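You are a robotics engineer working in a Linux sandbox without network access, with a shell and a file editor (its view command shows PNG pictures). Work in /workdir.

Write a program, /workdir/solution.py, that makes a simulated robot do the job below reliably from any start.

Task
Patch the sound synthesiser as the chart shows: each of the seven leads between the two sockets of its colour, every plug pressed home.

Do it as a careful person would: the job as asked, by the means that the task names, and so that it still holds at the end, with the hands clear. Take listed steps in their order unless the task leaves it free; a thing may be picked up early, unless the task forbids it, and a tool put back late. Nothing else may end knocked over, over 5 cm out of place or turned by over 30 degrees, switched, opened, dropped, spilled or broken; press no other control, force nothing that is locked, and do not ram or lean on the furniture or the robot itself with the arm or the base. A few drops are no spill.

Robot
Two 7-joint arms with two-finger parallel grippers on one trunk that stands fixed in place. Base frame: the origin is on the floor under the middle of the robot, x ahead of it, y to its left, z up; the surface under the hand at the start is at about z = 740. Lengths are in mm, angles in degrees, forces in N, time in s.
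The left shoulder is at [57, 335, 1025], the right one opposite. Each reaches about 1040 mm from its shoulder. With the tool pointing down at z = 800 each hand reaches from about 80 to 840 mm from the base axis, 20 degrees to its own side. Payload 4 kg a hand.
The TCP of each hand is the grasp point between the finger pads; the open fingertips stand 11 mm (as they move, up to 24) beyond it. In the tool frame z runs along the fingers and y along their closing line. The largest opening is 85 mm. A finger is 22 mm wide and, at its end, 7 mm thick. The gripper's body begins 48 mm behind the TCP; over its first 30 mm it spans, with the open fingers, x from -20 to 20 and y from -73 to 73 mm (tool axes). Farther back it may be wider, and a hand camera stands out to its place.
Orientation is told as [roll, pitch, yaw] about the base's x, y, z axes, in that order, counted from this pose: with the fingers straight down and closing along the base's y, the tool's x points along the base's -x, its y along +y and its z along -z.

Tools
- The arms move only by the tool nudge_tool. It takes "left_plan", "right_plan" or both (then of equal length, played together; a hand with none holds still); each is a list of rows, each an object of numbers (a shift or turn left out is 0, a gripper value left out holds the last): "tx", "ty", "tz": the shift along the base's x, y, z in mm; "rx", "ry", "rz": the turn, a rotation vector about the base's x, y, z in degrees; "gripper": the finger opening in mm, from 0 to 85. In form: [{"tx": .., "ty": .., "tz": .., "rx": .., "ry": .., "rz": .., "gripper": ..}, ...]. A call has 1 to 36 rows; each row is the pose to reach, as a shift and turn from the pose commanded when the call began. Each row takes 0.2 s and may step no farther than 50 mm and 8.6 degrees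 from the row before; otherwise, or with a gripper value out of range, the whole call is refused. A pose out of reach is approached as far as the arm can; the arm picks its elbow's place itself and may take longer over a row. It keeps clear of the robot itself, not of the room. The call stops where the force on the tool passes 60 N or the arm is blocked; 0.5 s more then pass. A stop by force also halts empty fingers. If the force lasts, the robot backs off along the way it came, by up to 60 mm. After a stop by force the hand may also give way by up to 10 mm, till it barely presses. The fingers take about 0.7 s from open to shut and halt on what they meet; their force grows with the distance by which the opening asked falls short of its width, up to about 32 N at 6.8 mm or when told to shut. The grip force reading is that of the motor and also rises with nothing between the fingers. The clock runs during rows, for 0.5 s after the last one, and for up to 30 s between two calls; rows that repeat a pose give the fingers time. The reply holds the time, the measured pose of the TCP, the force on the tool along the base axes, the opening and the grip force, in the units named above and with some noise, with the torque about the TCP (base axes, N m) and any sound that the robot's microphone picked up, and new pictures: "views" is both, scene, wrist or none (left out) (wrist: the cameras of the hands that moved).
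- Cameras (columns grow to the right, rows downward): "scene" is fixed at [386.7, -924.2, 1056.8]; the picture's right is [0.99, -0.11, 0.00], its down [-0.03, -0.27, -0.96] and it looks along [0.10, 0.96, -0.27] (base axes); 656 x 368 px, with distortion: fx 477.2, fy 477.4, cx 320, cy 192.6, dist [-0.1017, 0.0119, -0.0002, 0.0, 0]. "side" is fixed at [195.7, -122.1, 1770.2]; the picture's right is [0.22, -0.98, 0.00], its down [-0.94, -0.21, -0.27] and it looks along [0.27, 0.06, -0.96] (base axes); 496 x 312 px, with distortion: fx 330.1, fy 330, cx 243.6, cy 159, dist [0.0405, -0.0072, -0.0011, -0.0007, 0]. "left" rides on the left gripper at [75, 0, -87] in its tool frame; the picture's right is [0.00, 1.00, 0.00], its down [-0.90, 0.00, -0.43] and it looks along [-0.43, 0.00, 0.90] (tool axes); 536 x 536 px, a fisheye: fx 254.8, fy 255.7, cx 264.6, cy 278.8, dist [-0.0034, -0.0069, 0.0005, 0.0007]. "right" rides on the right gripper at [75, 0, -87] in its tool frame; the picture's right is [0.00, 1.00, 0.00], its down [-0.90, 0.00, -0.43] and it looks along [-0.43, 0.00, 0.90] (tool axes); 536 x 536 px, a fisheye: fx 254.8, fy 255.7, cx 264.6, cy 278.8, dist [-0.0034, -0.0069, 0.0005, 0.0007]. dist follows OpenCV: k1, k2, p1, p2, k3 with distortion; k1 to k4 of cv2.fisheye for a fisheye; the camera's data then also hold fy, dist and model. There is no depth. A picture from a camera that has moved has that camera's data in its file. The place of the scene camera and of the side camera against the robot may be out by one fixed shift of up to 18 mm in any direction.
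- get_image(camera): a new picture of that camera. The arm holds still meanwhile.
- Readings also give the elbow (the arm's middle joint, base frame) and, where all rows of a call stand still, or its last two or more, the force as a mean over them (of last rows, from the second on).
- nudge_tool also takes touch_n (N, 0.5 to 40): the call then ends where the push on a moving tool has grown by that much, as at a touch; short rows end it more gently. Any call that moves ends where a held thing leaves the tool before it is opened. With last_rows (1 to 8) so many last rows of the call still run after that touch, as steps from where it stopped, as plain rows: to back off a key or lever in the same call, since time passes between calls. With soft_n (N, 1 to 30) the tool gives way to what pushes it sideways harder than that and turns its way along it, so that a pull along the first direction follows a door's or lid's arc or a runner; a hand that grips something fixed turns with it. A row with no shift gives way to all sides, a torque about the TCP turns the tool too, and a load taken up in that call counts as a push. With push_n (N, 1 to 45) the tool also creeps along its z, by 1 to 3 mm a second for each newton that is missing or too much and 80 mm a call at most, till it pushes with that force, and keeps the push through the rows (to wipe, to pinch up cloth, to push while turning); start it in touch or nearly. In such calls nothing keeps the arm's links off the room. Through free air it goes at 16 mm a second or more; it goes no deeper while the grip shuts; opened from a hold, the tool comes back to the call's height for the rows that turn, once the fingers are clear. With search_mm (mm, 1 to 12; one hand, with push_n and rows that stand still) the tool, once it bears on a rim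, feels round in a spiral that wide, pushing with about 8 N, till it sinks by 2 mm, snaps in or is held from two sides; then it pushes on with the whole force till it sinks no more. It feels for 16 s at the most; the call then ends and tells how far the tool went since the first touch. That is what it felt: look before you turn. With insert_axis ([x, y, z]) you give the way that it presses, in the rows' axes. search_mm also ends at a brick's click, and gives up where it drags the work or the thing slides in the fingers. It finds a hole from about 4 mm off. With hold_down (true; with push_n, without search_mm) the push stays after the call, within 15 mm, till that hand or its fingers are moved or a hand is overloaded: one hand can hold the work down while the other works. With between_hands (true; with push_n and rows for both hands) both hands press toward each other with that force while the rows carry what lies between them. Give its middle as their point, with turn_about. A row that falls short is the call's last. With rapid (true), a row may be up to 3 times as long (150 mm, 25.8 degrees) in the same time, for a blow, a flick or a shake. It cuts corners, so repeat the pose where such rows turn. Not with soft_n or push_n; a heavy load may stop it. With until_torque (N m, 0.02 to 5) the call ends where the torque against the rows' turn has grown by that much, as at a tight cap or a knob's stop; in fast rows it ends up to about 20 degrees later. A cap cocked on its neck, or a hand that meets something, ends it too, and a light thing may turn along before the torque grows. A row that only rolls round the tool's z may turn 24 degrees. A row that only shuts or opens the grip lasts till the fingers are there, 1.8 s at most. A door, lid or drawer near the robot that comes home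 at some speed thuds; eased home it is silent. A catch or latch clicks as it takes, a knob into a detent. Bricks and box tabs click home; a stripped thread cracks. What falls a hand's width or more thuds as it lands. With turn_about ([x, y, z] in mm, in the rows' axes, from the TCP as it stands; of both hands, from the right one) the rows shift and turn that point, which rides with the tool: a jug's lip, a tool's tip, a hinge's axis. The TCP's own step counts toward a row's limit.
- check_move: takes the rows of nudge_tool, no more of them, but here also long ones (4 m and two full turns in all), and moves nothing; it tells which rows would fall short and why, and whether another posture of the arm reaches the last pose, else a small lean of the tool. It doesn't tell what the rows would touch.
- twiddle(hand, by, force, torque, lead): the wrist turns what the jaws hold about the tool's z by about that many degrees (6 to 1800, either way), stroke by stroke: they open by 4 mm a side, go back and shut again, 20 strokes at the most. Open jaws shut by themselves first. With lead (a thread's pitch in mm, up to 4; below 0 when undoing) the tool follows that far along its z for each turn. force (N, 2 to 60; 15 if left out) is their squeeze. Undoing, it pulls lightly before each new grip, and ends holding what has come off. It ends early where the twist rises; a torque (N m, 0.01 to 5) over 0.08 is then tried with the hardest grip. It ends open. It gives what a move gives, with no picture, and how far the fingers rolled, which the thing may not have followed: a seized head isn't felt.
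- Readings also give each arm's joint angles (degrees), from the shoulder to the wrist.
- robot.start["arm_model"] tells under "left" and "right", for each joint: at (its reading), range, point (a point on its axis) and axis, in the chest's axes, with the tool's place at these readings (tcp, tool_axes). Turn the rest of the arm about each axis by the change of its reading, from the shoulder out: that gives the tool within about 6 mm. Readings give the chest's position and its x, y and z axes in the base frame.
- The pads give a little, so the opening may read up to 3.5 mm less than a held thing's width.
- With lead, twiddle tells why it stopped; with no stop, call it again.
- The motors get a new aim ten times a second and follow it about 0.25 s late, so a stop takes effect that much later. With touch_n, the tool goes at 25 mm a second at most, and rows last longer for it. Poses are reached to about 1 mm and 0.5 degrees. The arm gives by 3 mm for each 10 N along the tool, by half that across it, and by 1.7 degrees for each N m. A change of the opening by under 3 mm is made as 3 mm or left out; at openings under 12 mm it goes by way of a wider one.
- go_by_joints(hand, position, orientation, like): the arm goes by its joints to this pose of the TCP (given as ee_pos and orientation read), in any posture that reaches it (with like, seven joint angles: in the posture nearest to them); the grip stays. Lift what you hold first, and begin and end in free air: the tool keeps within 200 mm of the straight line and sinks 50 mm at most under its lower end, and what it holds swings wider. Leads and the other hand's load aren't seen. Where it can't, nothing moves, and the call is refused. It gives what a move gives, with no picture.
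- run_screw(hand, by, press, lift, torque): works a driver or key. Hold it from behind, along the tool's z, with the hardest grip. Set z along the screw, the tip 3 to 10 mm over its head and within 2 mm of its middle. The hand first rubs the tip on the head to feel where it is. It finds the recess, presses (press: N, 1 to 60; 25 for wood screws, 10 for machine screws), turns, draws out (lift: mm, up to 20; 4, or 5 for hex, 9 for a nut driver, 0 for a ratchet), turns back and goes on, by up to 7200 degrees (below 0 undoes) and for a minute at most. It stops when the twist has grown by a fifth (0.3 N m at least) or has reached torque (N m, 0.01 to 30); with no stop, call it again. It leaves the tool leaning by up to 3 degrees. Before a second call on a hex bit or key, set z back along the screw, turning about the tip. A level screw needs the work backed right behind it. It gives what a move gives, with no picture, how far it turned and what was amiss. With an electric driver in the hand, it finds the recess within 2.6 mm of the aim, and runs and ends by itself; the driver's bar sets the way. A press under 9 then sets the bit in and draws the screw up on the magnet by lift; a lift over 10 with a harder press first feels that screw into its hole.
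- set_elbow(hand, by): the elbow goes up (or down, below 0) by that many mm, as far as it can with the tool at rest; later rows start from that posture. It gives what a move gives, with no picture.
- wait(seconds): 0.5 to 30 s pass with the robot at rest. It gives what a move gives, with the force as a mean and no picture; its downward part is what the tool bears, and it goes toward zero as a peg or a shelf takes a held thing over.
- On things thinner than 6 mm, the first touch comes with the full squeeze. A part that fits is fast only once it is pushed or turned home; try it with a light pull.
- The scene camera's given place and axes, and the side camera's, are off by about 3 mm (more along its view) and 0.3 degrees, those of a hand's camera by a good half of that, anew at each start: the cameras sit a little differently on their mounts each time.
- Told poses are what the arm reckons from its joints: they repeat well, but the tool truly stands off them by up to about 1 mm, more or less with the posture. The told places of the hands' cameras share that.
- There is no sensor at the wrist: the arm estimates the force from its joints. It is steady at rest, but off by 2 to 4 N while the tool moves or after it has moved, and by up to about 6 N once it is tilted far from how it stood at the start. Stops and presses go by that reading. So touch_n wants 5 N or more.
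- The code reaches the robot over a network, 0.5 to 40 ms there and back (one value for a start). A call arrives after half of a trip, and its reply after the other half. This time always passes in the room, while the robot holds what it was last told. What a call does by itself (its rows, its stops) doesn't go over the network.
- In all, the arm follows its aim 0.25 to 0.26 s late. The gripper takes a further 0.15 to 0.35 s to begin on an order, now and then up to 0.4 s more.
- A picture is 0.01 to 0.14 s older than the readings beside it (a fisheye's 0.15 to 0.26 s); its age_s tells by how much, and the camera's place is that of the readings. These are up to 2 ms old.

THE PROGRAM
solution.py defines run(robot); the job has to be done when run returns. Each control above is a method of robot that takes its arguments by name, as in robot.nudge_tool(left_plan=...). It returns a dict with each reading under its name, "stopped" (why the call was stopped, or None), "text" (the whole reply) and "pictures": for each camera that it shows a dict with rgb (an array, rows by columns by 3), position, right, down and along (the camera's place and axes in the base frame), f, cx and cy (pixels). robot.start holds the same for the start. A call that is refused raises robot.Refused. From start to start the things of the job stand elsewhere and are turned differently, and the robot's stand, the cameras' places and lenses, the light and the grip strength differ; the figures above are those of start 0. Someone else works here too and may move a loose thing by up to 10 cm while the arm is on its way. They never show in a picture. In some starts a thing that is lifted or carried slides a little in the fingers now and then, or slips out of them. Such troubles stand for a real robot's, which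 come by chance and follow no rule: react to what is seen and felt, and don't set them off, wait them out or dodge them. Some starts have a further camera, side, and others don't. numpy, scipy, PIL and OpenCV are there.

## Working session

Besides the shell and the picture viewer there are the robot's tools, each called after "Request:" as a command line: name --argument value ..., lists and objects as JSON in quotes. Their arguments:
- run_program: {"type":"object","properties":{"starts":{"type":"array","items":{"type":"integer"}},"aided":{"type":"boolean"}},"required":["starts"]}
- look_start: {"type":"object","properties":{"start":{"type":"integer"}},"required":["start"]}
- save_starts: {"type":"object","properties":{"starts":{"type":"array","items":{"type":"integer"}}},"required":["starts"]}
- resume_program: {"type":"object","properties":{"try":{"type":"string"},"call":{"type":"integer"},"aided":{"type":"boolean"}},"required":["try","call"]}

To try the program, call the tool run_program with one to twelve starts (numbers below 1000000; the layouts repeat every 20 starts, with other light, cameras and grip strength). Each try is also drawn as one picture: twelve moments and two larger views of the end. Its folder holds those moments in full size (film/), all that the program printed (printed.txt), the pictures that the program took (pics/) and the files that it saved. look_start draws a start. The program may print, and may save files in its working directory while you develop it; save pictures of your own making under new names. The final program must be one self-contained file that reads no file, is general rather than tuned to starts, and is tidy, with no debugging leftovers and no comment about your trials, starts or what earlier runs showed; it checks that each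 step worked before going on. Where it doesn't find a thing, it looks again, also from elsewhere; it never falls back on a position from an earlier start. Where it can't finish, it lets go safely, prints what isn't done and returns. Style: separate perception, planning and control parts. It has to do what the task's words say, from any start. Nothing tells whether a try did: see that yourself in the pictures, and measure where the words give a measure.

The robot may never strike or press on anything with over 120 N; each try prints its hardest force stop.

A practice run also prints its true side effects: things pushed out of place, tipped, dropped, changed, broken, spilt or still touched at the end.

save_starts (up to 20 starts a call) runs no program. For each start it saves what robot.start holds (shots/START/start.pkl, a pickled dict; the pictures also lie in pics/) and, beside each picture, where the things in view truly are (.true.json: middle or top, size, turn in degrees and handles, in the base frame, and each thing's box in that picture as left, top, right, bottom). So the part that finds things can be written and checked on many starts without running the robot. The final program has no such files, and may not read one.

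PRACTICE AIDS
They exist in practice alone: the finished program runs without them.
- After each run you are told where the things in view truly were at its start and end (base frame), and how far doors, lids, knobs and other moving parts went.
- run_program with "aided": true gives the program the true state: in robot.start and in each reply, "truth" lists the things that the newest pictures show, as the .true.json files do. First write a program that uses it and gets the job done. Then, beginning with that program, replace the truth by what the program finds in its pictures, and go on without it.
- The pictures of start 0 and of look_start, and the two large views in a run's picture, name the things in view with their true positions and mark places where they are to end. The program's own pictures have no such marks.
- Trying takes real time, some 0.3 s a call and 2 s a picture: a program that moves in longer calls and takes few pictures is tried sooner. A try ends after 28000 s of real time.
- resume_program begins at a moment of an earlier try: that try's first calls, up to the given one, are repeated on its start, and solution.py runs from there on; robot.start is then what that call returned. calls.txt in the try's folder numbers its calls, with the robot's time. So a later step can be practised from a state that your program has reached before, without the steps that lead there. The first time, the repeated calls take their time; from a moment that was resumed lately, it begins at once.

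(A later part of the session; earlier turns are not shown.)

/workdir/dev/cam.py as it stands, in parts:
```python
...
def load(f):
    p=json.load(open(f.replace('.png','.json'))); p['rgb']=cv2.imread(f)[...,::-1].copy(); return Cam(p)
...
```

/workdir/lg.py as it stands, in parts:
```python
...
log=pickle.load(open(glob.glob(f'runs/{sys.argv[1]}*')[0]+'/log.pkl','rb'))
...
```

Request:
run_program --starts '[0,2,5,7]' --aided true

```text
start 0: the program ran to its end; ended at 141 s after 85 calls; force stops 0; side effects: none; picture: runs/012_start0/film.png
truly, at the start (base frame, mm): red patch lead middle [713.0, 309.0, 742.0]; red plug middle [663.0, 217.0, 746.0], turned 163.0 degrees; red plug middle [703.0, 205.0, 746.0], turned -17.0 degrees; yellow patch lead middle [485.0, -284.0, 742.0]; yellow plug middle [406.0, -216.0, 746.0], turned -142.0 degrees; yellow plug middle [439.0, -191.0, 746.0], turned -142.0 degrees; green patch lead middle [504.0, 291.0, 742.0]; green plug middle [437.0, 211.0, 746.0], turned -28.0 degrees; green plug middle [474.0, 191.0, 746.0], turned -29.0 degrees; blue patch lead middle [586.0, -404.0, 742.0]; blue plug middle [597.0, -300.0, 746.0], turned -18.0 degrees; blue plug middle [637.0, -313.0, 746.0], turned -18.0 degrees; orange patch lead middle [368.0, -31.0, 742.0]; orange plug middle [386.0, 72.0, 746.0], turned -22.0 degrees; orange plug middle [425.0, 56.0, 746.0], turned -22.0 degrees; purple patch lead middle [587.0, 324.0, 742.0]
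truly, at the end (base frame, mm): red patch lead middle [580.0, 213.0, 747.0]; red plug middle [454.0, 173.0, 749.0], turned 73.0 degrees; red plug middle [674.0, 102.0, 746.0], turned -148.0 degrees; yellow patch lead middle [493.0, 160.0, 750.0]; yellow plug middle [588.0, 211.0, 748.0], turned 179.0 degrees; yellow plug middle [477.0, 227.0, 748.0], turned 116.0 degrees; green patch lead middle [504.0, 291.0, 742.0]; green plug middle [437.0, 211.0, 746.0], turned -28.0 degrees; green plug middle [474.0, 191.0, 746.0], turned -60.0 degrees; blue patch lead middle [586.0, -404.0, 742.0]; blue plug middle [597.0, -300.0, 746.0], turned -18.0 degrees; blue plug middle [637.0, -313.0, 746.0], turned -18.0 degrees; orange patch lead middle [368.0, -31.0, 742.0]; orange plug middle [386.0, 72.0, 746.0], turned -22.0 degrees; orange plug middle [425.0, 56.0, 746.0], turned -22.0 degrees; purple patch lead middle [594.0, 326.0, 742.0]
plug 1 1.02 off [ -6.2   5.6 -24.3] tilt 5 err [ 1.9  5.3 -3.3] tilt 6
red lead: the right hand fell short by 31 mm and 15 degrees
[28|48] hand_over red left
[30|51]    hanging_plug 1 1.01 off [ -5.    8.3 -25.5] tilt 4 err [ 3.   7.6 -4.5] tilt 6
red lead: the right hand fell short by 32 mm and 15 degrees
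[31|53] hand_over red left
[33|56]    hanging_plug 1 1.02 off [ -5.2   6.9 -24.9] tilt 7 err [ 3.   6.9 -4. ] tilt 6
red lead: the right hand fell short by 32 mm and 15 degrees
[34|58] hand_over red left
[36|61]    hanging_plug 1 1.01 off [ -8.8  -0.2 -21.5] tilt 4 err [ 0.2 -0.8  0.5] tilt 5
red lead: the right hand fell short by 28 mm and 13 degrees
[37|63] put_down
[40|70] pick_up yellow
[47|78]    close_on right w 11.2 f 31.6 [14.1 -0.  18.6] 90 at [ 408.2 -220.3  745.5]
[48|81] hand_over yellow right
[50|84]    hanging_plug 1 1.06 off [-15.7  30.5 -12.5] tilt 4 err [-0.9  5.2  2.5] tilt 7
[52|87]    hanging_plug 2 0.86 off [  5.5 -21.2 -26.6] tilt 2 err [ 2.1 -0.3 -8.1] tilt 4
[54|90]    close_on left w 10.8 f 31.9 [ 8.3  0.  32.4] 35 at [ 461.2 -230.4  866.9]
[54|90] hand_over yellow left
[59|100]    hanging_plug 1 1.01 off [-20.8 -12.7  -6.2] tilt 4 err [-0.8 -7.2  3.8] tilt 17
yellow lead: the right hand fell short by 22 mm and 12 degrees
[60|102] hand_over yellow left
[62|105]    hanging_plug 1 1.04 off [-23.1 -15.8  -6.2] tilt 6 err [-2.  -9.9  4.7] tilt 18
yellow lead: the right hand fell short by 21 mm and 12 degrees
[63|107] hand_over yellow left
[65|110]    hanging_plug 1 1.04 off [-22.3 -12.  -10.3] tilt 8 err [-0.2 -5.8  2.6] tilt 18
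yellow lead: the right hand fell short by 24 mm and 12 degrees
[66|112] hand_over yellow left
[68|114]    hanging_plug 1 1.02 off [-22.   -5.9 -13.3] tilt 11 err [ 1.1  0.8 -1.4] tilt 18
yellow lead: the right hand fell short by 27 mm and 13 degrees
[69|116] hand_over yellow left
[71|119]    hanging_plug 1 1.01 off [-22.2  -5.4 -13.3] tilt 8 err [ 0.9  0.9 -1.4] tilt 18
yellow lead: the right hand fell short by 28 mm and 14 degrees
[72|121] hand_over yellow left
[74|124]    hanging_plug 1 0.99 off [-20.3   2.5 -17.5] tilt 7 err [ 2.8  8.6 -5.6] tilt 18
yellow lead: the right hand fell short by 31 mm and 15 degrees
[75|126] hand_over yellow left
[77|128]    hanging_plug 1 1.00 off [-20.3   0.9 -17. ] tilt 8 err [ 2.8  7.2 -5.1] tilt 18
yellow lead: the right hand fell short by 31 mm and 15 degrees
[78|130] put_down
[81|137] inspect
[84|139] put_down
Not patched: red, yellow, orange, blue, purple, green, white

start 2: the program ran to its end; ended at 7 s after 2 calls; force stops 0; side effects: none; picture: runs/012_start2/film.png
truly, at the start (base frame, mm): red patch lead middle [631.0, 322.0, 742.0]; red plug middle [608.0, 220.0, 746.0], turned 179.0 degrees; red plug middle [650.0, 220.0, 746.0], turned -1.0 degrees; yellow patch lead middle [453.0, -277.0, 742.0]; yellow plug middle [456.0, -172.0, 746.0], turned 167.0 degrees; yellow plug middle [497.0, -182.0, 746.0], turned 166.0 degrees; green patch lead middle [465.0, 334.0, 742.0]; green plug middle [447.0, 231.0, 746.0], turned 1.0 degrees; green plug middle [489.0, 232.0, 746.0], turned 1.0 degrees; blue patch lead middle [715.0, -417.0, 742.0]; blue plug middle [660.0, -328.0, 746.0], turned 20.0 degrees; blue plug middle [699.0, -314.0, 746.0], turned 20.0 degrees; orange patch lead middle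 [443.0, 7.0, 742.0]; orange plug middle [459.0, 111.0, 746.0], turned 159.0 degrees; orange plug middle [498.0, 96.0, 746.0], turned 160.0 degrees; purple patch lead middle [543.0, 287.0, 742.0]
truly, at the end (base frame, mm): red patch lead middle [631.0, 322.0, 742.0]; red plug middle [608.0, 220.0, 746.0], turned 179.0 degrees; red plug middle [650.0, 220.0, 746.0], turned -1.0 degrees; yellow patch lead middle [453.0, -277.0, 742.0]; yellow plug middle [456.0, -172.0, 746.0], turned 167.0 degrees; yellow plug middle [497.0, -182.0, 746.0], turned 166.0 degrees; green patch lead middle [465.0, 334.0, 742.0]; green plug middle [447.0, 231.0, 746.0], turned 1.0 degrees; green plug middle [489.0, 232.0, 746.0], turned 1.0 degrees; blue patch lead middle [715.0, -417.0, 742.0]; blue plug middle [660.0, -328.0, 746.0], turned 20.0 degrees; blue plug middle [699.0, -314.0, 746.0], turned 20.0 degrees; orange patch lead middle [443.0, 7.0, 742.0]; orange plug middle [459.0, 111.0, 746.0], turned 159.0 degrees; orange plug middle [498.0, 96.0, 746.0], turned 160.0 degrees; purple patch lead middle [543.0, 287.0, 742.0]
Stopped: the left hand fell short by 85 mm and 11 degrees
[1|5] put_down
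Not patched: red, yellow, orange, blue, purple, green, white

start 5: the program ran to its end; ended at 166 s after 107 calls; force stops 0; side effects: none; picture: runs/012_start5/film.png
truly, at the start (base frame, mm): red patch lead middle [480.0, 235.0, 743.0]; red plug middle [532.0, 140.0, 746.0], turned 73.0 degrees; red plug middle [563.0, 175.0, 746.0], turned 132.0 degrees; yellow patch lead middle [417.0, -344.0, 742.0]; yellow plug middle [355.0, -261.0, 746.0], turned -155.0 degrees; yellow plug middle [393.0, -243.0, 746.0], turned -155.0 degrees; green patch lead middle [312.0, 262.0, 742.0]; green plug middle [278.0, 164.0, 746.0], turned -7.0 degrees; green plug middle [320.0, 158.0, 746.0], turned -7.0 degrees; blue patch lead middle [589.0, -440.0, 742.0]; blue plug middle [557.0, -341.0, 746.0], turned 6.0 degrees; blue plug middle [599.0, -336.0, 746.0], turned 6.0 degrees; orange patch lead middle [379.0, -184.0, 742.0]; orange plug middle [354.0, -108.0, 746.0], turned -141.0 degrees; orange plug middle [386.0, -82.0, 746.0], turned 40.0 degrees; purple patch lead middle [495.0, 222.0, 744.0]
truly, at the end (base frame, mm): red patch lead middle [499.0, 174.0, 761.0]; red plug middle [423.0, 112.0, 747.0], turned 99.0 degrees; red plug middle [570.0, 87.0, 746.0], turned -146.0 degrees; yellow patch lead middle [427.0, -309.0, 764.0]; yellow plug middle [387.0, -362.0, 746.0], turned -120.0 degrees; yellow plug middle [505.0, -316.0, 756.0], turned 69.0 degrees; green patch lead middle [312.0, 262.0, 742.0]; green plug middle [278.0, 164.0, 746.0], turned -7.0 degrees; green plug middle [320.0, 158.0, 746.0], turned -7.0 degrees; blue patch lead middle [589.0, -440.0, 742.0]; blue plug middle [557.0, -341.0, 746.0], turned 6.0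 degrees; blue plug middle [599.0, -336.0, 746.0], turned 6.0 degrees; orange patch lead middle [377.0, -185.0, 742.0]; orange plug middle [354.0, -108.0, 746.0], turned 41.0 degrees; orange plug middle [387.0, -84.0, 746.0], turned 35.0 degrees; purple patch lead middle [477.0, 225.0, 742.0]
nd fell short by 54 mm and 27 degrees
[34|56] hand_over red left
[36|59]    hanging_plug 1 0.99 off [-13.7  -9.4 -17.2] tilt 4 err [ 0.4 -2.8  1.7] tilt 4
red lead: the right hand fell short by 47 mm and 26 degrees
[37|60] put_down
[40|67] pick_up yellow
[47|76]    close_on right w 11.2 f 34.8 [14.  -0.  21.9] 90 at [ 356.2 -263.2  745.5]
[48|78] hand_over yellow right
[50|82]    hanging_plug 1 0.98 off [-13.9  33.6 -16.7] tilt 3 err [ 0.1 -2.6 -3.7] tilt 8
[52|85]    hanging_plug 2 0.79 off [  7.  -17.9 -14.5] tilt 4 err [ 2.5 -0.4 -1.2] tilt 4
[54|88]    close_on left w 10.8 f 34.9 [ 9.7  0.  33. ] 35 at [ 401.4 -259.3  874.8]
[54|88] hand_over yellow left
[59|97]    hanging_plug 1 0.97 off [-17.6  -1.1 -25.4] tilt 7 err [ 3.7  9.1 -5.5] tilt 20
[61|100]    hanging_plug 2 0.92 off [ -3.3 -10.1  -9.3] tilt 19 err [ 1.9  0.3 -1.3] tilt 20
[63|104]    close_on right w 11.2 f 34.8 [ 8.8 -0.  32.1] 35 at [390.2  59.2 870.5]
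[63|104] gauge yellow ['left', 'right']
[66|107]    held_plug 2 0.92 [ 9.7  0.  33. ] 34.8 -> [11.7 -0.1 32.8] 58.5 tilt 23.9 err [ 1.4 -1.  -1.4] tilt 7
[69|109]    held_plug 2 0.62 [ 8.8 -0.  32.1] 35.1 -> [ 9.3  0.2 31. ] 34.4 tilt 0.6 err [-0.8 -0.7  1.2] tilt 3
[69|109] hand_over yellow right
[74|117]    hanging_plug 1 0.93 off [-70.  -59.4 -11.4] tilt 19 err [  0.4 -68.5 -27.9] tilt 42
[76|119]    hanging_plug 2 0.75 off [-2.3 36.3  6.1] tilt 32 err [11.   1.7 -7.5] tilt 44
yellow lead: the left fingers shut to 0.0 mm, not on a plug
[80|125] hand_over yellow right
[82|128]    hanging_plug 1 0.93 off [-64.5 -71.4 -25.6] tilt 19 err [  2.1 -71.7 -32.1] tilt 40
[84|130]    hanging_plug 2 0.61 off [-2.6  8.6 -5.9] tilt 22 err [ 18.9 -23.1 -26.9] tilt 50
yellow lead: the left fingers shut to 0.0 mm, not on a plug
[88|136] hand_over yellow right
[90|139]    hanging_plug 1 0.64 off [-72.  -82.5   5.8] tilt 23 err [  0.8 -20.1   3. ] tilt 52
[92|141]    hanging_plug None
yellow lead: the hanging plug doesn't keep still
[92|141] hand_over yellow right
[94|144]    hanging_plug 1 0.96 off [-69.1 -71.  -37. ] tilt 22 err [  0.5 -68.7 -33.8] tilt 38
[96|147]    hanging_plug None
yellow lead: the hanging plug doesn't keep still
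[96|147] hand_over yellow right
[98|150]    hanging_plug 1 0.97 off [-69.8 -77.8 -41.2] tilt 20 err [  0.1 -76.7 -37.8] tilt 38
[100|152]    hanging_plug None
yellow lead: the hanging plug doesn't keep still
[100|152] put_down
[103|160] inspect
[106|163] put_down
Not patched: red, yellow, orange, blue, purple, green, white

start 7: the program ran to its end; ended at 143 s after 93 calls; force stops 0; side effects: none; picture: runs/012_start7/film.png
truly, at the start (base frame, mm): red patch lead middle [632.0, 403.0, 742.0]; red plug middle [579.0, 314.0, 746.0], turned 161.0 degrees; red plug middle [619.0, 300.0, 746.0], turned -19.0 degrees; yellow patch lead middle [402.0, -215.0, 743.0]; yellow plug middle [371.0, -115.0, 746.0], turned -178.0 degrees; yellow plug middle [413.0, -114.0, 746.0], turned 1.0 degrees; green patch lead middle [357.0, 371.0, 743.0]; green plug middle [363.0, 270.0, 746.0], turned 167.0 degrees; green plug middle [404.0, 274.0, 746.0], turned -163.0 degrees; blue patch lead middle [556.0, -329.0, 742.0]; blue plug middle [556.0, -225.0, 746.0], turned -12.0 degrees; blue plug middle [597.0, -233.0, 746.0], turned -12.0 degrees; orange patch lead middle [370.0, -39.0, 742.0]; orange plug middle [331.0, 60.0, 746.0], turned -178.0 degrees; orange plug middle [372.0, 62.0, 746.0], turned 3.0 degrees; purple patch lead middle [363.0, 286.0, 742.0]
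truly, at the end (base frame, mm): red patch lead middle [632.0, 403.0, 742.0]; red plug middle [579.0, 314.0, 746.0], turned 161.0 degrees; red plug middle [619.0, 300.0, 746.0], turned -19.0 degrees; yellow patch lead middle [585.0, -148.0, 779.0]; yellow plug middle [570.0, -196.0, 746.0], turned 107.0 degrees; yellow plug middle [476.0, -209.0, 753.0], turned 80.0 degrees; green patch lead middle [357.0, 371.0, 743.0]; green plug middle [363.0, 270.0, 746.0], turned 167.0 degrees; green plug middle [404.0, 274.0, 746.0], turned -163.0 degrees; blue patch lead middle [555.0, -329.0, 742.0]; blue plug middle [555.0, -225.0, 746.0], turned -11.0 degrees; blue plug middle [597.0, -233.0, 746.0], turned -12.0 degrees; orange patch lead middle [370.0, -39.0, 742.0]; orange plug middle [331.0, 60.0, 746.0], turned -178.0 degrees; orange plug middle [372.0, 62.0, 746.0], turned 3.0 degrees; purple patch lead middle [363.0, 286.0, 742.0]

[34|52] survey ['red']
red lead: the left hand fell short by 35 mm and 19 degrees
[38|57] put_down
[38|57] pick_up yellow
[45|66]    close_on right w 11.2 f 41.7 [13.7 -0.  19. ] 90 at [ 412.2 -118.1  745.5]
[46|69] hand_over yellow right
[48|73]    hanging_plug 1 0.96 off [-13.1 -17.4 -36.8] tilt 9 err [  3.5 -23.7 -16. ] tilt 4
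[50|80]    hanging_plug 2 0.84 off [-6.3 23.   1.9] tilt 4 err [-8.9  5.1 -0.2] tilt 4
yellow lead: the left hand fell short by 58 mm and 5 degrees
[51|82] hand_over yellow right
[53|84]    hanging_plug 1 1.04 off [ -7.7  -9.8 -27.2] tilt 6 err [ 1.6 -9.7 -5.3] tilt 4
[55|87]    hanging_plug 2 1.03 off [-3.1  9.3 -8. ] tilt 3 err [-0.9 -0.3 -0.3] tilt 4
yellow lead: the left hand fell short by 58 mm and 2 degrees
[56|89] hand_over yellow right
[58|92]    hanging_plug 1 1.03 off [ -6.6 -13.  -29.2] tilt 5 err [  2.6 -12.7  -7.3] tilt 4
[60|94]    hanging_plug 2 1.02 off [-4.2 14.3 -4.8] tilt 4 err [-1.3  2.   0.9] tilt 4
yellow lead: the left hand fell short by 66 mm and 3 degrees
[61|96] hand_over yellow right
[63|99]    hanging_plug 1 1.04 off [-10.3   1.8 -20. ] tilt 1 err [-1.5  2.9  2. ] tilt 4
[65|102]    hanging_plug 2 1.00 off [  0.   -2.2 -14.6] tilt 4 err [-1.2  1.3  0.3] tilt 4
yellow lead: the left hand fell short by 80 mm and 2 degrees
[66|103] hand_over yellow right
[68|106]    hanging_plug 1 1.04 off [ -9.5  -2.5 -22.7] tilt 2 err [-0.6 -1.6 -0.7] tilt 4
[70|108]    hanging_plug 2 1.03 off [ -0.6   1.9 -11.7] tilt 4 err [-1.1  0.9  0.6] tilt 4
yellow lead: the left hand fell short by 67 mm and 2 degrees
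[71|110] hand_over yellow right
[73|113]    hanging_plug 1 1.05 off [ -7.4  -9.7 -27.2] tilt 5 err [ 1.7 -9.3 -5.3] tilt 4
[75|115]    hanging_plug 2 1.03 off [-2.4  7.6 -8.8] tilt 3 err [-0.3 -0.4 -1.1] tilt 4
yellow lead: the left hand fell short by 72 mm and 3 degrees
[76|117] hand_over yellow right
[78|120]    hanging_plug 1 1.04 off [ -8.7  -7.7 -25.8] tilt 4 err [ 1.3 -6.3 -3.8] tilt 4
[80|122]    hanging_plug 2 1.02 off [-2.1  6.6 -9.3] tilt 4 err [-0.6  0.8 -0.2] tilt 4
yellow lead: the left hand fell short by 59 mm and 2 degrees
[81|124] hand_over yellow right
[83|127]    hanging_plug 1 1.03 off [ -8.9  -8.  -26.2] tilt 7 err [ 1.2 -7.2 -4.3] tilt 4
[85|130]    hanging_plug 2 1.02 off [-2.4  8.5 -8.4] tilt 4 err [-1.1  1.5  0.2] tilt 4
yellow lead: the left hand fell short by 71 mm and 3 degrees
[86|131] put_down
[89|138] inspect
[92|140] put_down
Not patched: red, yellow, orange, blue, purple, green, white
```

```bash
cd /workdir && cat lg.py; head -30 runs/012_start0/printed.txt; python3 - <<'E'
import pickle,numpy as np
for s,ks in ((0,(30,31)),(2,(1,)),(7,(35,36,37,38,51,56))):
    L=pickle.load(open(f'runs/012_start{s}/log.pkl','rb'))
    for k in ks:
        n,a,o=L[k]
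        print('==',s,k,n,{x:len(v) for x,v in a.items() if 'plan' in x})
        if n=='nudge_tool': print(o['text'][:1500])
E
```

```text
import pickle,sys,glob
log=pickle.load(open(glob.glob(f'runs/{sys.argv[1]}*')[0]+'/log.pkl','rb'))
for i,(n,k,o) in enumerate(log):
    if 'left_ee_pos' in o:
        for h in ('left','right'):
            if h+'_plan' in k: print(i+1,h,o['time'],{a:round(b,1) for a,b in k[h+'_plan'][-1].items()},len(k[h+'_plan']),{a:b for a,b in k.items() if 'plan' not in a},o[h+'_ee_pos'],o[h+'_contact_force'],o[h+'_width'],o['stopped'],o.get('heard'))
if len(sys.argv)>2: print(log[int(sys.argv[2])-1][2]['text'])
[2|6]    read_chart {'red': [(0, 0), (1, 0)], 'yellow': [(1, 1), (2, 0)], 'orange': [(2, 1), (3, 0)], 'blue': [(0, 1), (3, 1)], 'purple': [(3, 2), (4, 0)], 'green': [(1, 2), (4, 1)], 'white': [(4, 2), (5, 0)]} [ 764.7 -112.2  741.1]
[2|6] survey ['red', 'yellow', 'orange', 'blue', 'purple', 'green', 'white']
[5|9] pick_up red
[12|20]    close_on left w 11.2 f 31.9 [14.3 -0.  18.5] 90 at [664.2 221.  745.5]
[13|22] hand_over red left
[15|27]    hanging_plug 1 1.02 off [  5.2  26.4 -24.6] tilt 3 err [ 4.   9.3 -4.6] tilt 4
red lead: the right hand fell short by 43 mm and 17 degrees
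[16|30] hand_over red left
[18|32]    hanging_plug 1 1.01 off [ -4.9   9.6 -26. ] tilt 4 err [ 3.   8.9 -5. ] tilt 6
red lead: the right hand fell short by 33 mm and 15 degrees
[19|34] hand_over red left
[21|37]    hanging_plug 1 1.01 off [ -5.    9.3 -25.8] tilt 4 err [ 3.   8.8 -4.8] tilt 6
red lead: the right hand fell short by 33 mm and 15 degrees
[22|39] hand_over red left
[24|42]    hanging_plug 1 1.01 off [ -5.1   8.6 -26. ] tilt 5 err [ 3.   8.3 -5. ] tilt 6
red lead: the right hand fell short by 34 mm and 14 degrees
[25|44] hand_over red left
[27|46]    hanging_plug 1 1.02 off [ -6.2   5.6 -24.3] tilt 5 err [ 1.9  5.3 -3.3] tilt 6
red lead: the right hand fell short by 31 mm and 15 degrees
[28|48] hand_over red left
[30|51]    hanging_plug 1 1.01 off [ -5.    8.3 -25.5] tilt 4 err [ 3.   7.6 -4.5] tilt 6
red lead: the right hand fell short by 32 mm and 15 degrees
[31|53] hand_over red left
[33|56]    hanging_plug 1 1.02 off [ -5.2   6.9 -24.9] tilt 7 err [ 3.   6.9 -4. ] tilt 6
red lead: the right hand fell short by 32 mm and 15 degrees
[34|58] hand_over red left
[36|61]    hanging_plug 1 1.01 off [ -8.8  -0.2 -21.5] tilt 4 err [ 0.2 -0.8  0.5] tilt 5
red lead: the right hand fell short by 28 mm and 13 degrees
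[37|63] put_down
[40|70] pick_up yellow
== 0 30 get_image {}
== 0 31 nudge_tool {'right_plan': 7}
time: 53.2
left_ee_pos: [394.5, 128.6, 1191.7]
left_orientation: [-0.1, -25.1, -19.9]
left_contact_force: [-0.3, 1.0, -2.1]
left_moment: [-0.23, -0.2, 0.02]
left_width: 11.2
left_grasp_force: 32.6
left_joint angles: [-58.0, 17.7, -117.3, 90.2, 31.4, 78.0, 141.1]
left_elbow: [113.0, 442.0, 1427.1]
right_ee_pos: [413.6, 50.8, 947.5]
right_orientation: [0.1, -34.9, 39.5]
right_contact_force: [-1.7, -1.5, -0.5]
right_moment: [0.06, -0.46, -0.11]
right_width: 85.1
right_grasp_force: 0.2
right_joint angles: [175.5, -49.6, 91.0, 120.0, 91.2, 62.0, 95.4]
right_elbow: [376.0, -342.9, 1302.0]
right hand out of reach, approached as far as the arm can: row 5 (row 5: joint 1 at its end (1 is at the shoulder); short by 16.0 mm and 7.0 degrees)
right joints allow a turn about the tool's z of: [270.0, -80.0]
chest position: [0.0, 0.0, 1024.8]
chest axes: [[1.0, 0.0, 0.0], [0.0, 1.0, 0.0], [0.0, 0.0, 1.0]]
== 2 1 nudge_tool {'left_plan': 9, 'right_plan': 9}
time: 4.6
left_ee_pos: [543.4, 32.6, 1067.9]
left_orientation: [-0.2, -29.1, 1.2]
left_contact_force: [-2.2, 0.5, -0.7]
left_moment: [-0.02, -0.17, 0.18]
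left_width: 85.2
left_grasp_force: 0.0
left_joint angles: [175.3, -43.5, 93.6, 86.6, 72.2, 85.7, 97.4]
left_elbow: [345.0, 340.9, 1333.9]
left hand out of reach, approached as far as the arm can: row 6 (row 6: joint 1 at its end (1 is at the shoulder); short by 6.0 mm and 1.0 degrees)
right_ee_pos: [397.0, -266.5, 1039.7]
right_orientation: [0.2, -15.1, 0.1]
right_contact_force: [0.1, 2.1, -0.7]
right_moment: [-0.15, 0.1, -0.25]
right_width: 85.2
right_grasp_force: 0.1
right_joint angles: [-34.7, -4.8, -43.6, 113.0, -1.3, 55.5, 171.5]
right_elbow: [23.9, -313.9, 1443.9]
left joints allow a turn about the tool's z of: [80.0, -270.0]
right joints allow a turn about the tool's z of: [360.0, 0.0]
chest position: [-0.2, 0.1, 1024.8]
chest axes: [[1.0, -0.0001, 0.0], [0.0001, 1.0, 0.0], [0.0, 0.0, 1.0]]
== 7 35 nudge_tool {'left_plan': 9, 'right_plan': 9}
time: 53.9
left_ee_pos: [520.2, 330.4, 984.8]
left_orientation: [-0.3, 0.2, -0.1]
left_contact_force: [0.3, 0.0, 1.9]
left_moment: [0.04, -0.01, -0.17]
left_width: 85.3
left_grasp_force: 0.1
left_joint angles: [44.1, 57.3, 101.3, 89.7, -56.9, 100.0, -128.2]
left_elbow: [326.0, 90.0, 1247.1]
right_ee_pos: [520.8, -249.0, 985.1]
right_orientation: [0.1, 0.4, -0.1]
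right_contact_force: [-0.2, -1.4, 0.1]
right_moment: [0.29, 0.07, -0.05]
right_width: 85.3
right_grasp_force: 0.1
right_joint angles: [-4.5, 26.6, -21.8, 85.6, 10.0, 70.2, 161.2]
right_elbow: [244.9, -350.1, 1401.9]
left joints allow a turn about the tool's z of: [350.0, -50.0]
right joints allow a turn about the tool's z of: [360.0, -60.0]
chest position: [0.0, 0.0, 1024.7]
chest axes: [[1.0, 0.0001, 0.0], [-0.0001, 1.0, 0.0], [0.0, 0.0, 1.0]]
== 7 36 get_image {}
== 7 37 get_image {}
== 7 38 nudge_tool {'left_plan': 12, 'right_plan': 12}
time: 56.7
left_ee_pos: [573.9, 353.8, 922.1]
left_orientation: [0.1, 0.0, 52.0]
left_contact_force: [-0.2, 0.2, 0.3]
left_moment: [-0.13, -0.02, -0.01]
left_width: 85.3
left_grasp_force: 0.1
left_joint angles: [32.6, 80.0, 117.0, 84.6, -81.4, 117.4, -175.4]
left_elbow: [418.0, 119.1, 1091.9]
left hand out of reach, approached as far as the arm can: row 8 (row 8: joint 6, 7 at its end (1 is at the shoulder); short by 7.0 mm and 5.0 degrees)
right_ee_pos: [416.1, -282.5, 1013.3]
right_orientation: [0.1, -16.0, 0.0]
right_contact_force: [-0.1, -0.1, -0.9]
right_moment: [0.04, 0.06, 0.03]
right_width: 85.3
right_grasp_force: 0.0
right_joint angles: [-13.5, -0.7, -22.7, 116.0, 2.9, 48.8, 169.1]
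right_elbow: [51.0, -334.1, 1445.8]
left joints allow a turn about the tool's z of: [360.0, 0.0]
right joints allow a turn about the tool's z of: [340.0, 0.0]
chest position: [0.0, 0.0, 1024.7]
chest axes: [[1.0, 0.0, 0.0], [0.0, 1.0, 0.0], [0.0, 0.0, 1.0]]
== 7 51 nudge_tool {'left_plan': 5}
time: 81.5
left_ee_pos: [372.9, -110.8, 930.5]
left_orientation: [0.0, -34.9, -28.8]
left_contact_force: [-1.4, 0.4, -0.4]
left_moment: [-0.05, -0.38, -0.12]
left_width: 44.0
left_grasp_force: 0.0
left_joint angles: [109.6, 36.2, 65.1, 113.6, -46.0, 21.9, -171.1]
left_elbow: [-16.0, 89.1, 1361.0]
left hand out of reach, approached as far as the arm can: row 1 (row 1: the arm would meet the robot's body; short by 9.0 mm and 2.0 degrees)
right_ee_pos: [363.9, -157.0, 1191.6]
right_orientation: [0.0, -25.0, 19.9]
right_contact_force: [-0.4, 0.1, -2.5]
right_moment: [-0.04, -0.28, -0.02]
right_width: 11.2
right_grasp_force: 42.0
right_joint angles: [20.3, -12.4, -10.4, 95.4, 2.5, 72.2, 168.7]
right_elbow: [-23.8, -367.0, 1435.2]
left joints allow a turn about the tool's z of: [360.0, 0.0]
chest position: [0.0, 0.0, 1024.7]
chest axes: [[1.0, 0.0, 0.0], [0.0, 1.0, 0.0], [0.0, 0.0, 1.0]]
== 7 56 nudge_tool {'left_plan': 5}
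time: 88.8
left_ee_pos: [386.6, -109.9, 933.0]
left_orientation: [0.5, -34.6, -26.9]
left_contact_force: [-1.4, 0.9, -0.2]
left_moment: [-0.16, -0.15, -0.23]
left_width: 44.0
left_grasp_force: 0.1
left_joint angles: [107.8, 37.1, 64.9, 111.2, -42.4, 23.6, -175.7]
left_elbow: [-10.1, 80.9, 1357.0]
left hand out of reach, approached as far as the arm can: row 2 (row 2: the arm would meet the robot's body; short by 15.0 mm and 2.0 degrees)
right_ee_pos: [363.9, -157.1, 1191.6]
right_orientation: [0.0, -25.0, 19.9]
right_contact_force: [-0.1, 1.0, -3.2]
right_moment: [-0.11, -0.22, -0.14]
right_width: 11.2
right_grasp_force: 42.0
right_joint angles: [20.3, -12.4, -10.4, 95.4, 2.5, 72.2, 168.8]
right_elbow: [-23.9, -367.0, 1435.1]
left joints allow a turn about the tool's z of: [360.0, 0.0]
chest position: [0.0, 0.0, 1024.7]
chest axes: [[1.0, 0.0, 0.0], [0.0, 1.0, 0.0], [0.0, 0.0, 1.0]]
```

```bash
cd /workdir && cat dev/kin.py; python3 - <<'E'
import pickle,numpy as np
np.set_printoptions(precision=2,suppress=True,linewidth=200)
L=pickle.load(open(f'runs/012_start0/log.pkl','rb'))
m=L[0][2]['arm_model']
for h in m:
    print(h)
    for k,v in m[h].items(): print(' ',k,v)
for s in (0,2,5,7):
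    L=pickle.load(open(f'runs/012_start{s}/log.pkl','rb'))
    print('==',s)
    last={}
    for i,(n,a,o) in enumerate(L[:22]):
        if 'left_ee_pos' not in o: continue
        for h in ('left','right'):
            q=np.array(o[h+'_joint angles'])
            if h not in last or np.abs(q-last[h]).max()>6:
                print(i,h[0],np.round(o[h+'_ee_pos']).astype(int),np.round(o[h+'_orientation']).astype(int),q.round().astype(int),np.array(o[h+'_elbow']).astype(int))
                last[h]=q
E
```

```text
class Arm:
    def __init__(s,model,chest):
        s.at=np.radians(model['at']); s.lim=np.radians(model['range']); s.pt=np.array(model['point'])+chest
        s.ax=np.array(model['axis']); s.ax/=np.linalg.norm(s.ax,axis=1)[:,None]
        s.tcp=np.array(model['tcp'])+chest; s.R=np.array(model['tool_axes']).T
    def fk(s,q):
        Rs=Rot.from_rotvec(s.ax*(q-s.at)[:,None]).as_matrix(); R=np.eye(3); t=np.zeros(3); P=[];A=[]
        for i in range(7):
            P.append(R@s.pt[i]+t); A.append(R@s.ax[i]); t=t+R@(s.pt[i]-Rs[i]@s.pt[i]); R=R@Rs[i]
        return R@s.tcp+t,R@s.R,np.array(P),np.array(A)
    def ik(s,p,R,q,it=60):
        q=q.copy()
        for _ in range(it):
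            pp,RR,P,A=s.fk(q); e=np.r_[(p-pp)/300,Rot.from_matrix(R@RR.T).as_rotvec()]
            if np.linalg.norm(e)<1e-3: break
            J=np.r_[np.cross(A,pp-P).T/300,A.T]
            e*=min(1,0.3/np.linalg.norm(e))
            q=np.clip(q+J.T@np.linalg.solve(J@J.T+1e-3*np.eye(6),e),s.lim[:,0],s.lim[:,1])
        return q,np.linalg.norm(e)
    def track(s,q,p,R):
        p0,Rc=s.fk(q)[:2]; w=Rot.from_matrix(R@Rc.T).as_rotvec(); n=int(max(np.linalg.norm(p-p0)/40,np.linalg.norm(w)/0.13))+1; worst=0
        for i in range(1,n+1):
            q,e=s.ik(p0+(p-p0)*i/n,Rot.from_rotvec(w*i/n).as_matrix()@Rc,q); worst=max(worst,e)
        return q,worst
def tool(z,x):
    z=np.array(z,float);z/=np.linalg.norm(z);x=np.array(x,float);x-=z*(x@z);x/=np.linalg.norm(x);return np.c_[x,np.cross(z,x),z]
def hdg(d): return np.array([np.cos(np.radians(d)),np.sin(np.radians(d)),0])
def ypr(yaw,pitch): return rot(Z,yaw)@rot(Y,pitch)@R0
left
  at [-32.15, 26.64, -81.26, 85.49, 26.3, 90.12, 131.9]
  range [[-175.0, 175.0], [-126.0, 126.0], [-175.0, 175.0], [2.0, 145.0], [-175.0, 175.0], [-117.0, 117.0], [-175.0, 175.0]]
  point [[60.0, 330.0, -128.4], [57.1, 334.5, 0.0], [133.6, 390.2, 188.0], [209.2, 436.5, 378.9], [344.4, 277.8, 382.2], [415.1, 198.9, 382.5], [415.0, 198.7, 215.0]]
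  axis [[0.0, 0.0, -1.0], [-0.5322, 0.8466, 0.0], [0.3796, 0.2386, 0.8938], [0.6671, 0.5988, -0.4432], [0.6689, -0.7434, 0.0024], [0.7434, 0.6689, -0.0002], [0.0001, -0.0004, -1.0]]
  slides [False, False, False, False, False, False, False]
  tcp [415.0, 198.7, 73.0]
  tool_axes [[-1.0, -0.0014, -0.0001], [-0.0014, 1.0, -0.0004], [0.0001, -0.0004, -1.0]]
right
  at [-19.79, 32.7, -57.25, 85.37, 27.81, 77.16, 140.52]
  range [[-175.0, 175.0], [-126.0, 126.0], [-175.0, 175.0], [2.0, 145.0], [-175.0, 175.0], [-117.0, 117.0], [-175.0, 175.0]]
  point [[60.0, -330.0, -128.4], [58.2, -335.1, 0.0], [163.0, -379.5, 177.0], [266.8, -413.3, 357.0], [420.5, -279.2, 313.3], [500.0, -213.3, 289.6], [499.8, -213.4, 122.2]]
  axis [[0.0, 0.0, 1.0], [0.3386, 0.9409, 0.0], [-0.5083, 0.1829, -0.8415], [-0.4827, 0.7487, 0.4543], [-0.7519, -0.6203, 0.2234], [-0.6365, 0.7713, -0.0005], [0.0006, 0.0012, 1.0]]
  slides [False, False, False, False, False, False, False]
  tcp [499.7, -213.6, -19.9]
  tool_axes [[-1.0, -0.0009, 0.0006], [-0.0009, 1.0, -0.0012], [-0.0006, -0.0012, -1.0]]
== 0
0 l [ 415  199 1098] [0 0 0] [-32  27 -81  86  26  90 132] [ 209  437 1403]
0 r [ 500 -214 1005] [0 0 0] [-20  33 -57  85  28  77 140] [ 267 -412 1382]
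1 l [ 521  -69 1074] [  0 -40  -1] [ 26  34 -53  82  68  74  90] [ 272  236 1375]
1 r [ 390 -290 1020] [  0 -20   0] [-17  -8 -23 122  -1  46 174] [  -1 -316 1441]
3 l [550 222 984] [0 0 0] [-21  44 -67  78  40  83 136] [ 328  443 1328]
3 r [ 550 -359  984] [0 0 0] [-18  30 -23  81  12  72 174] [ 254 -399 1391]
6 l [716 254 894] [ 0  0 75] [ -6  62 -43  42  38  86  84] [ 427  374 1225]
6 r [ 390 -290 1020] [  0 -20   0] [-21  -8 -27 122  -2  46 175] [  -1 -313 1441]
8 l [664 220 804] [ 0  0 72] [ -8  62 -43  64  40  68  74] [ 424  387 1228]
13 l [ 664  222 1014] [ 0  0 72] [ -4  51 -46  43  34  95  83] [ 383  361 1292]
14 l [ 395  128 1192] [  0 -25 -20] [ -58   17 -117   90   31   78  141] [ 112  439 1428]
14 r [433 -14 962] [  0 -35  72] [149 -43  96 118  52  32 174] [ 310 -463 1337]
16 r [422  57 950] [  0 -35  42] [175 -42 100 118  87  49 101] [ 335 -340 1342]
17 r [433 -14 961] [  0 -35  72] [153 -66  74 118  77  60 154] [ 404 -497 1199]
19 r [413  51 947] [  0 -35  40] [175 -48  92 120  91  60  96] [ 368 -344 1310]
20 r [433 -14 962] [  0 -35  72] [154 -70  71 118  79  65 152] [ 418 -490 1173]
== 2
0 l [ 481  254 1046] [0 0 0] [141 -46  84  88  46  95 126] [ 300  509 1321]
0 r [ 418 -192 1098] [0 0 0] [-17  15 -50  85  12  85 147] [ 157 -369 1432]
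1 l [ 543   33 1068] [  0 -29   1] [175 -44  94  87  72  86  97] [ 345  340 1333]
1 r [ 397 -266 1040] [  0 -15   0] [-35  -5 -44 113  -1  56 172] [  23 -313 1443]
2 l [ 390  290 1020] [  0 -20   0] [120 -50  53 124  58  87 101] [ 228  600 1299]
2 r [ 390 -289 1020] [  0 -20   0] [-22  -8 -27 121  -2  46 175] [   0 -313 1441]
== 5
0 l [ 516  171 1034] [0 0 0] [  3  27 -26  77  12  79 151] [ 247  324 1401]
0 r [ 517 -349 1001] [0 0 0] [  35   30   60   88  -27   77 -152] [ 243 -212 1385]
1 l [ 459 -101 1076] [  0 -40  -4] [ 50  25 -21  85  52  63  94] [ 176  199 1408]
1 r [ 390 -290 1020] [  0 -20   0] [ 121   18  132  124  -22   51 -158] [   3 -203 1422]
3 l [488 184 984] [0 0 0] [  0  25 -27  89  12  69 150] [ 236  334 1407]
3 r [ 488 -395  984] [0 0 0] [  34   31   66   95  -29   74 -142] [ 247 -215 1384]
6 l [500 177 896] [  0   0 130] [23 30  6 96 -4 54 35] [ 256  254 1389]
6 r [ 390 -289 1021] [  0 -20   0] [ 112   23  129  124  -30   54 -149] [  10 -166 1410]
8 l [530 144 804] [  0   0 130] [25 42  5 93 -5 45 33] [ 319  216 1336]
13 l [ 529  144 1016] [  0   0 131] [26 28  8 75 -4 77 31] [ 241  247 1395]
14 l [ 332   93 1192] [  0 -25 -20] [ 34 -10 -14  93  10  74 150] [   4  375 1439]
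14 r [372 -50 962] [  0 -35  72] [ 148  -14  120  129  -34   23 -104] [ 146 -366 1434]
16 r [355 -18 951] [  0 -35  54] [ 176   -8  136  134  -30    7 -135] [ 116 -317 1441]
17 r [372 -50 962] [  0 -35  72] [ 143  -16  112  129  -25   21 -113] [ 157 -384 1431]
19 r [355 -15 956] [  0 -35  51] [ 176   -7  134  133   -7    7 -162] [ 109 -316 1443]
20 r [371 -50 962] [  0 -35  72] [ 139  -21  103  129   -5   18 -134] [ 179 -416 1419]
== 7
0 l [ 486  397 1006] [0 0 0] [  20   21   40   92  -14   72 -157] [ 210  284 1415]
0 r [ 448 -105 1080] [0 0 0] [ 12  21 -27  77  10  84 141] [ 206 -305 1417]
1 l [ 491   38 1075] [  0 -40   6] [  94   73  131  101  -72   85 -167] [  46  -75 1139]
1 r [ 390 -290 1020] [  0 -20   0] [ -9  -8 -16 122   0  46 173] [   0 -327 1440]
3 l [520 332 984] [0 0 0] [  45   56  100   90  -56   98 -129] [ 320   90 1251]
3 r [ 521 -249  984] [0 0 0] [ -2  26 -17  86   8  69 163] [ 241 -340 1404]
6 l [573 352 923] [ 0  0 52] [  33   80  117   85  -81  117 -175] [ 417  116 1093]
6 r [ 416 -282 1013] [  0 -16   0] [ -8  -1 -18 116   3  49 169] [  51 -334 1445]
7 l [521 331 985] [0 0 0] [  45   57  102   90  -57   99 -128] [ 322   88 1247]
7 r [ 520 -249  984] [0 0 0] [ -2  26 -18  86   9  69 162] [ 241 -342 1404]
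10 l [574 354 922] [ 0  0 52] [  32   80  117   85  -81  117 -175] [ 418  120 1093]
10 r [ 416 -282 1014] [  0 -16   0] [ -9  -1 -19 116   4  49 168] [  52 -333 1445]
11 l [520 331 985] [0 0 0] [  44   57  101   90  -57   99 -128] [ 324   89 1247]
11 r [ 520 -249  984] [0 0 0] [ -3  26 -19  86   8  69 163] [ 241 -345 1404]
14 l [573 354 923] [ 0  0 52] [  33   80  117   85  -81  117 -175] [ 416  118 1093]
14 r [ 416 -282 1012] [  0 -16   0] [-10  -1 -20 116   3  49 169] [  52 -333 1446]
15 l [520 331 984] [0 0 0] [  44   57  101   89  -56  100 -129] [ 326   90 1247]
15 r [ 520 -248  984] [0 0 0] [ -3  26 -20  86   9  70 162] [ 243 -345 1403]
18 l [574 354 922] [ 0  0 52] [  33   80  117   85  -81  117 -176] [ 418  119 1092]
18 r [ 416 -282 1013] [  0 -16   0] [-11  -1 -21 116   3  48 169] [  50 -334 1445]
19 l [520 330 984] [0 0 0] [  44   57  101   90  -57  100 -128] [ 324   90 1245]
19 r [ 521 -249  985] [0 0 0] [ -4  26 -21  86  10  70 162] [ 243 -348 1403]
```

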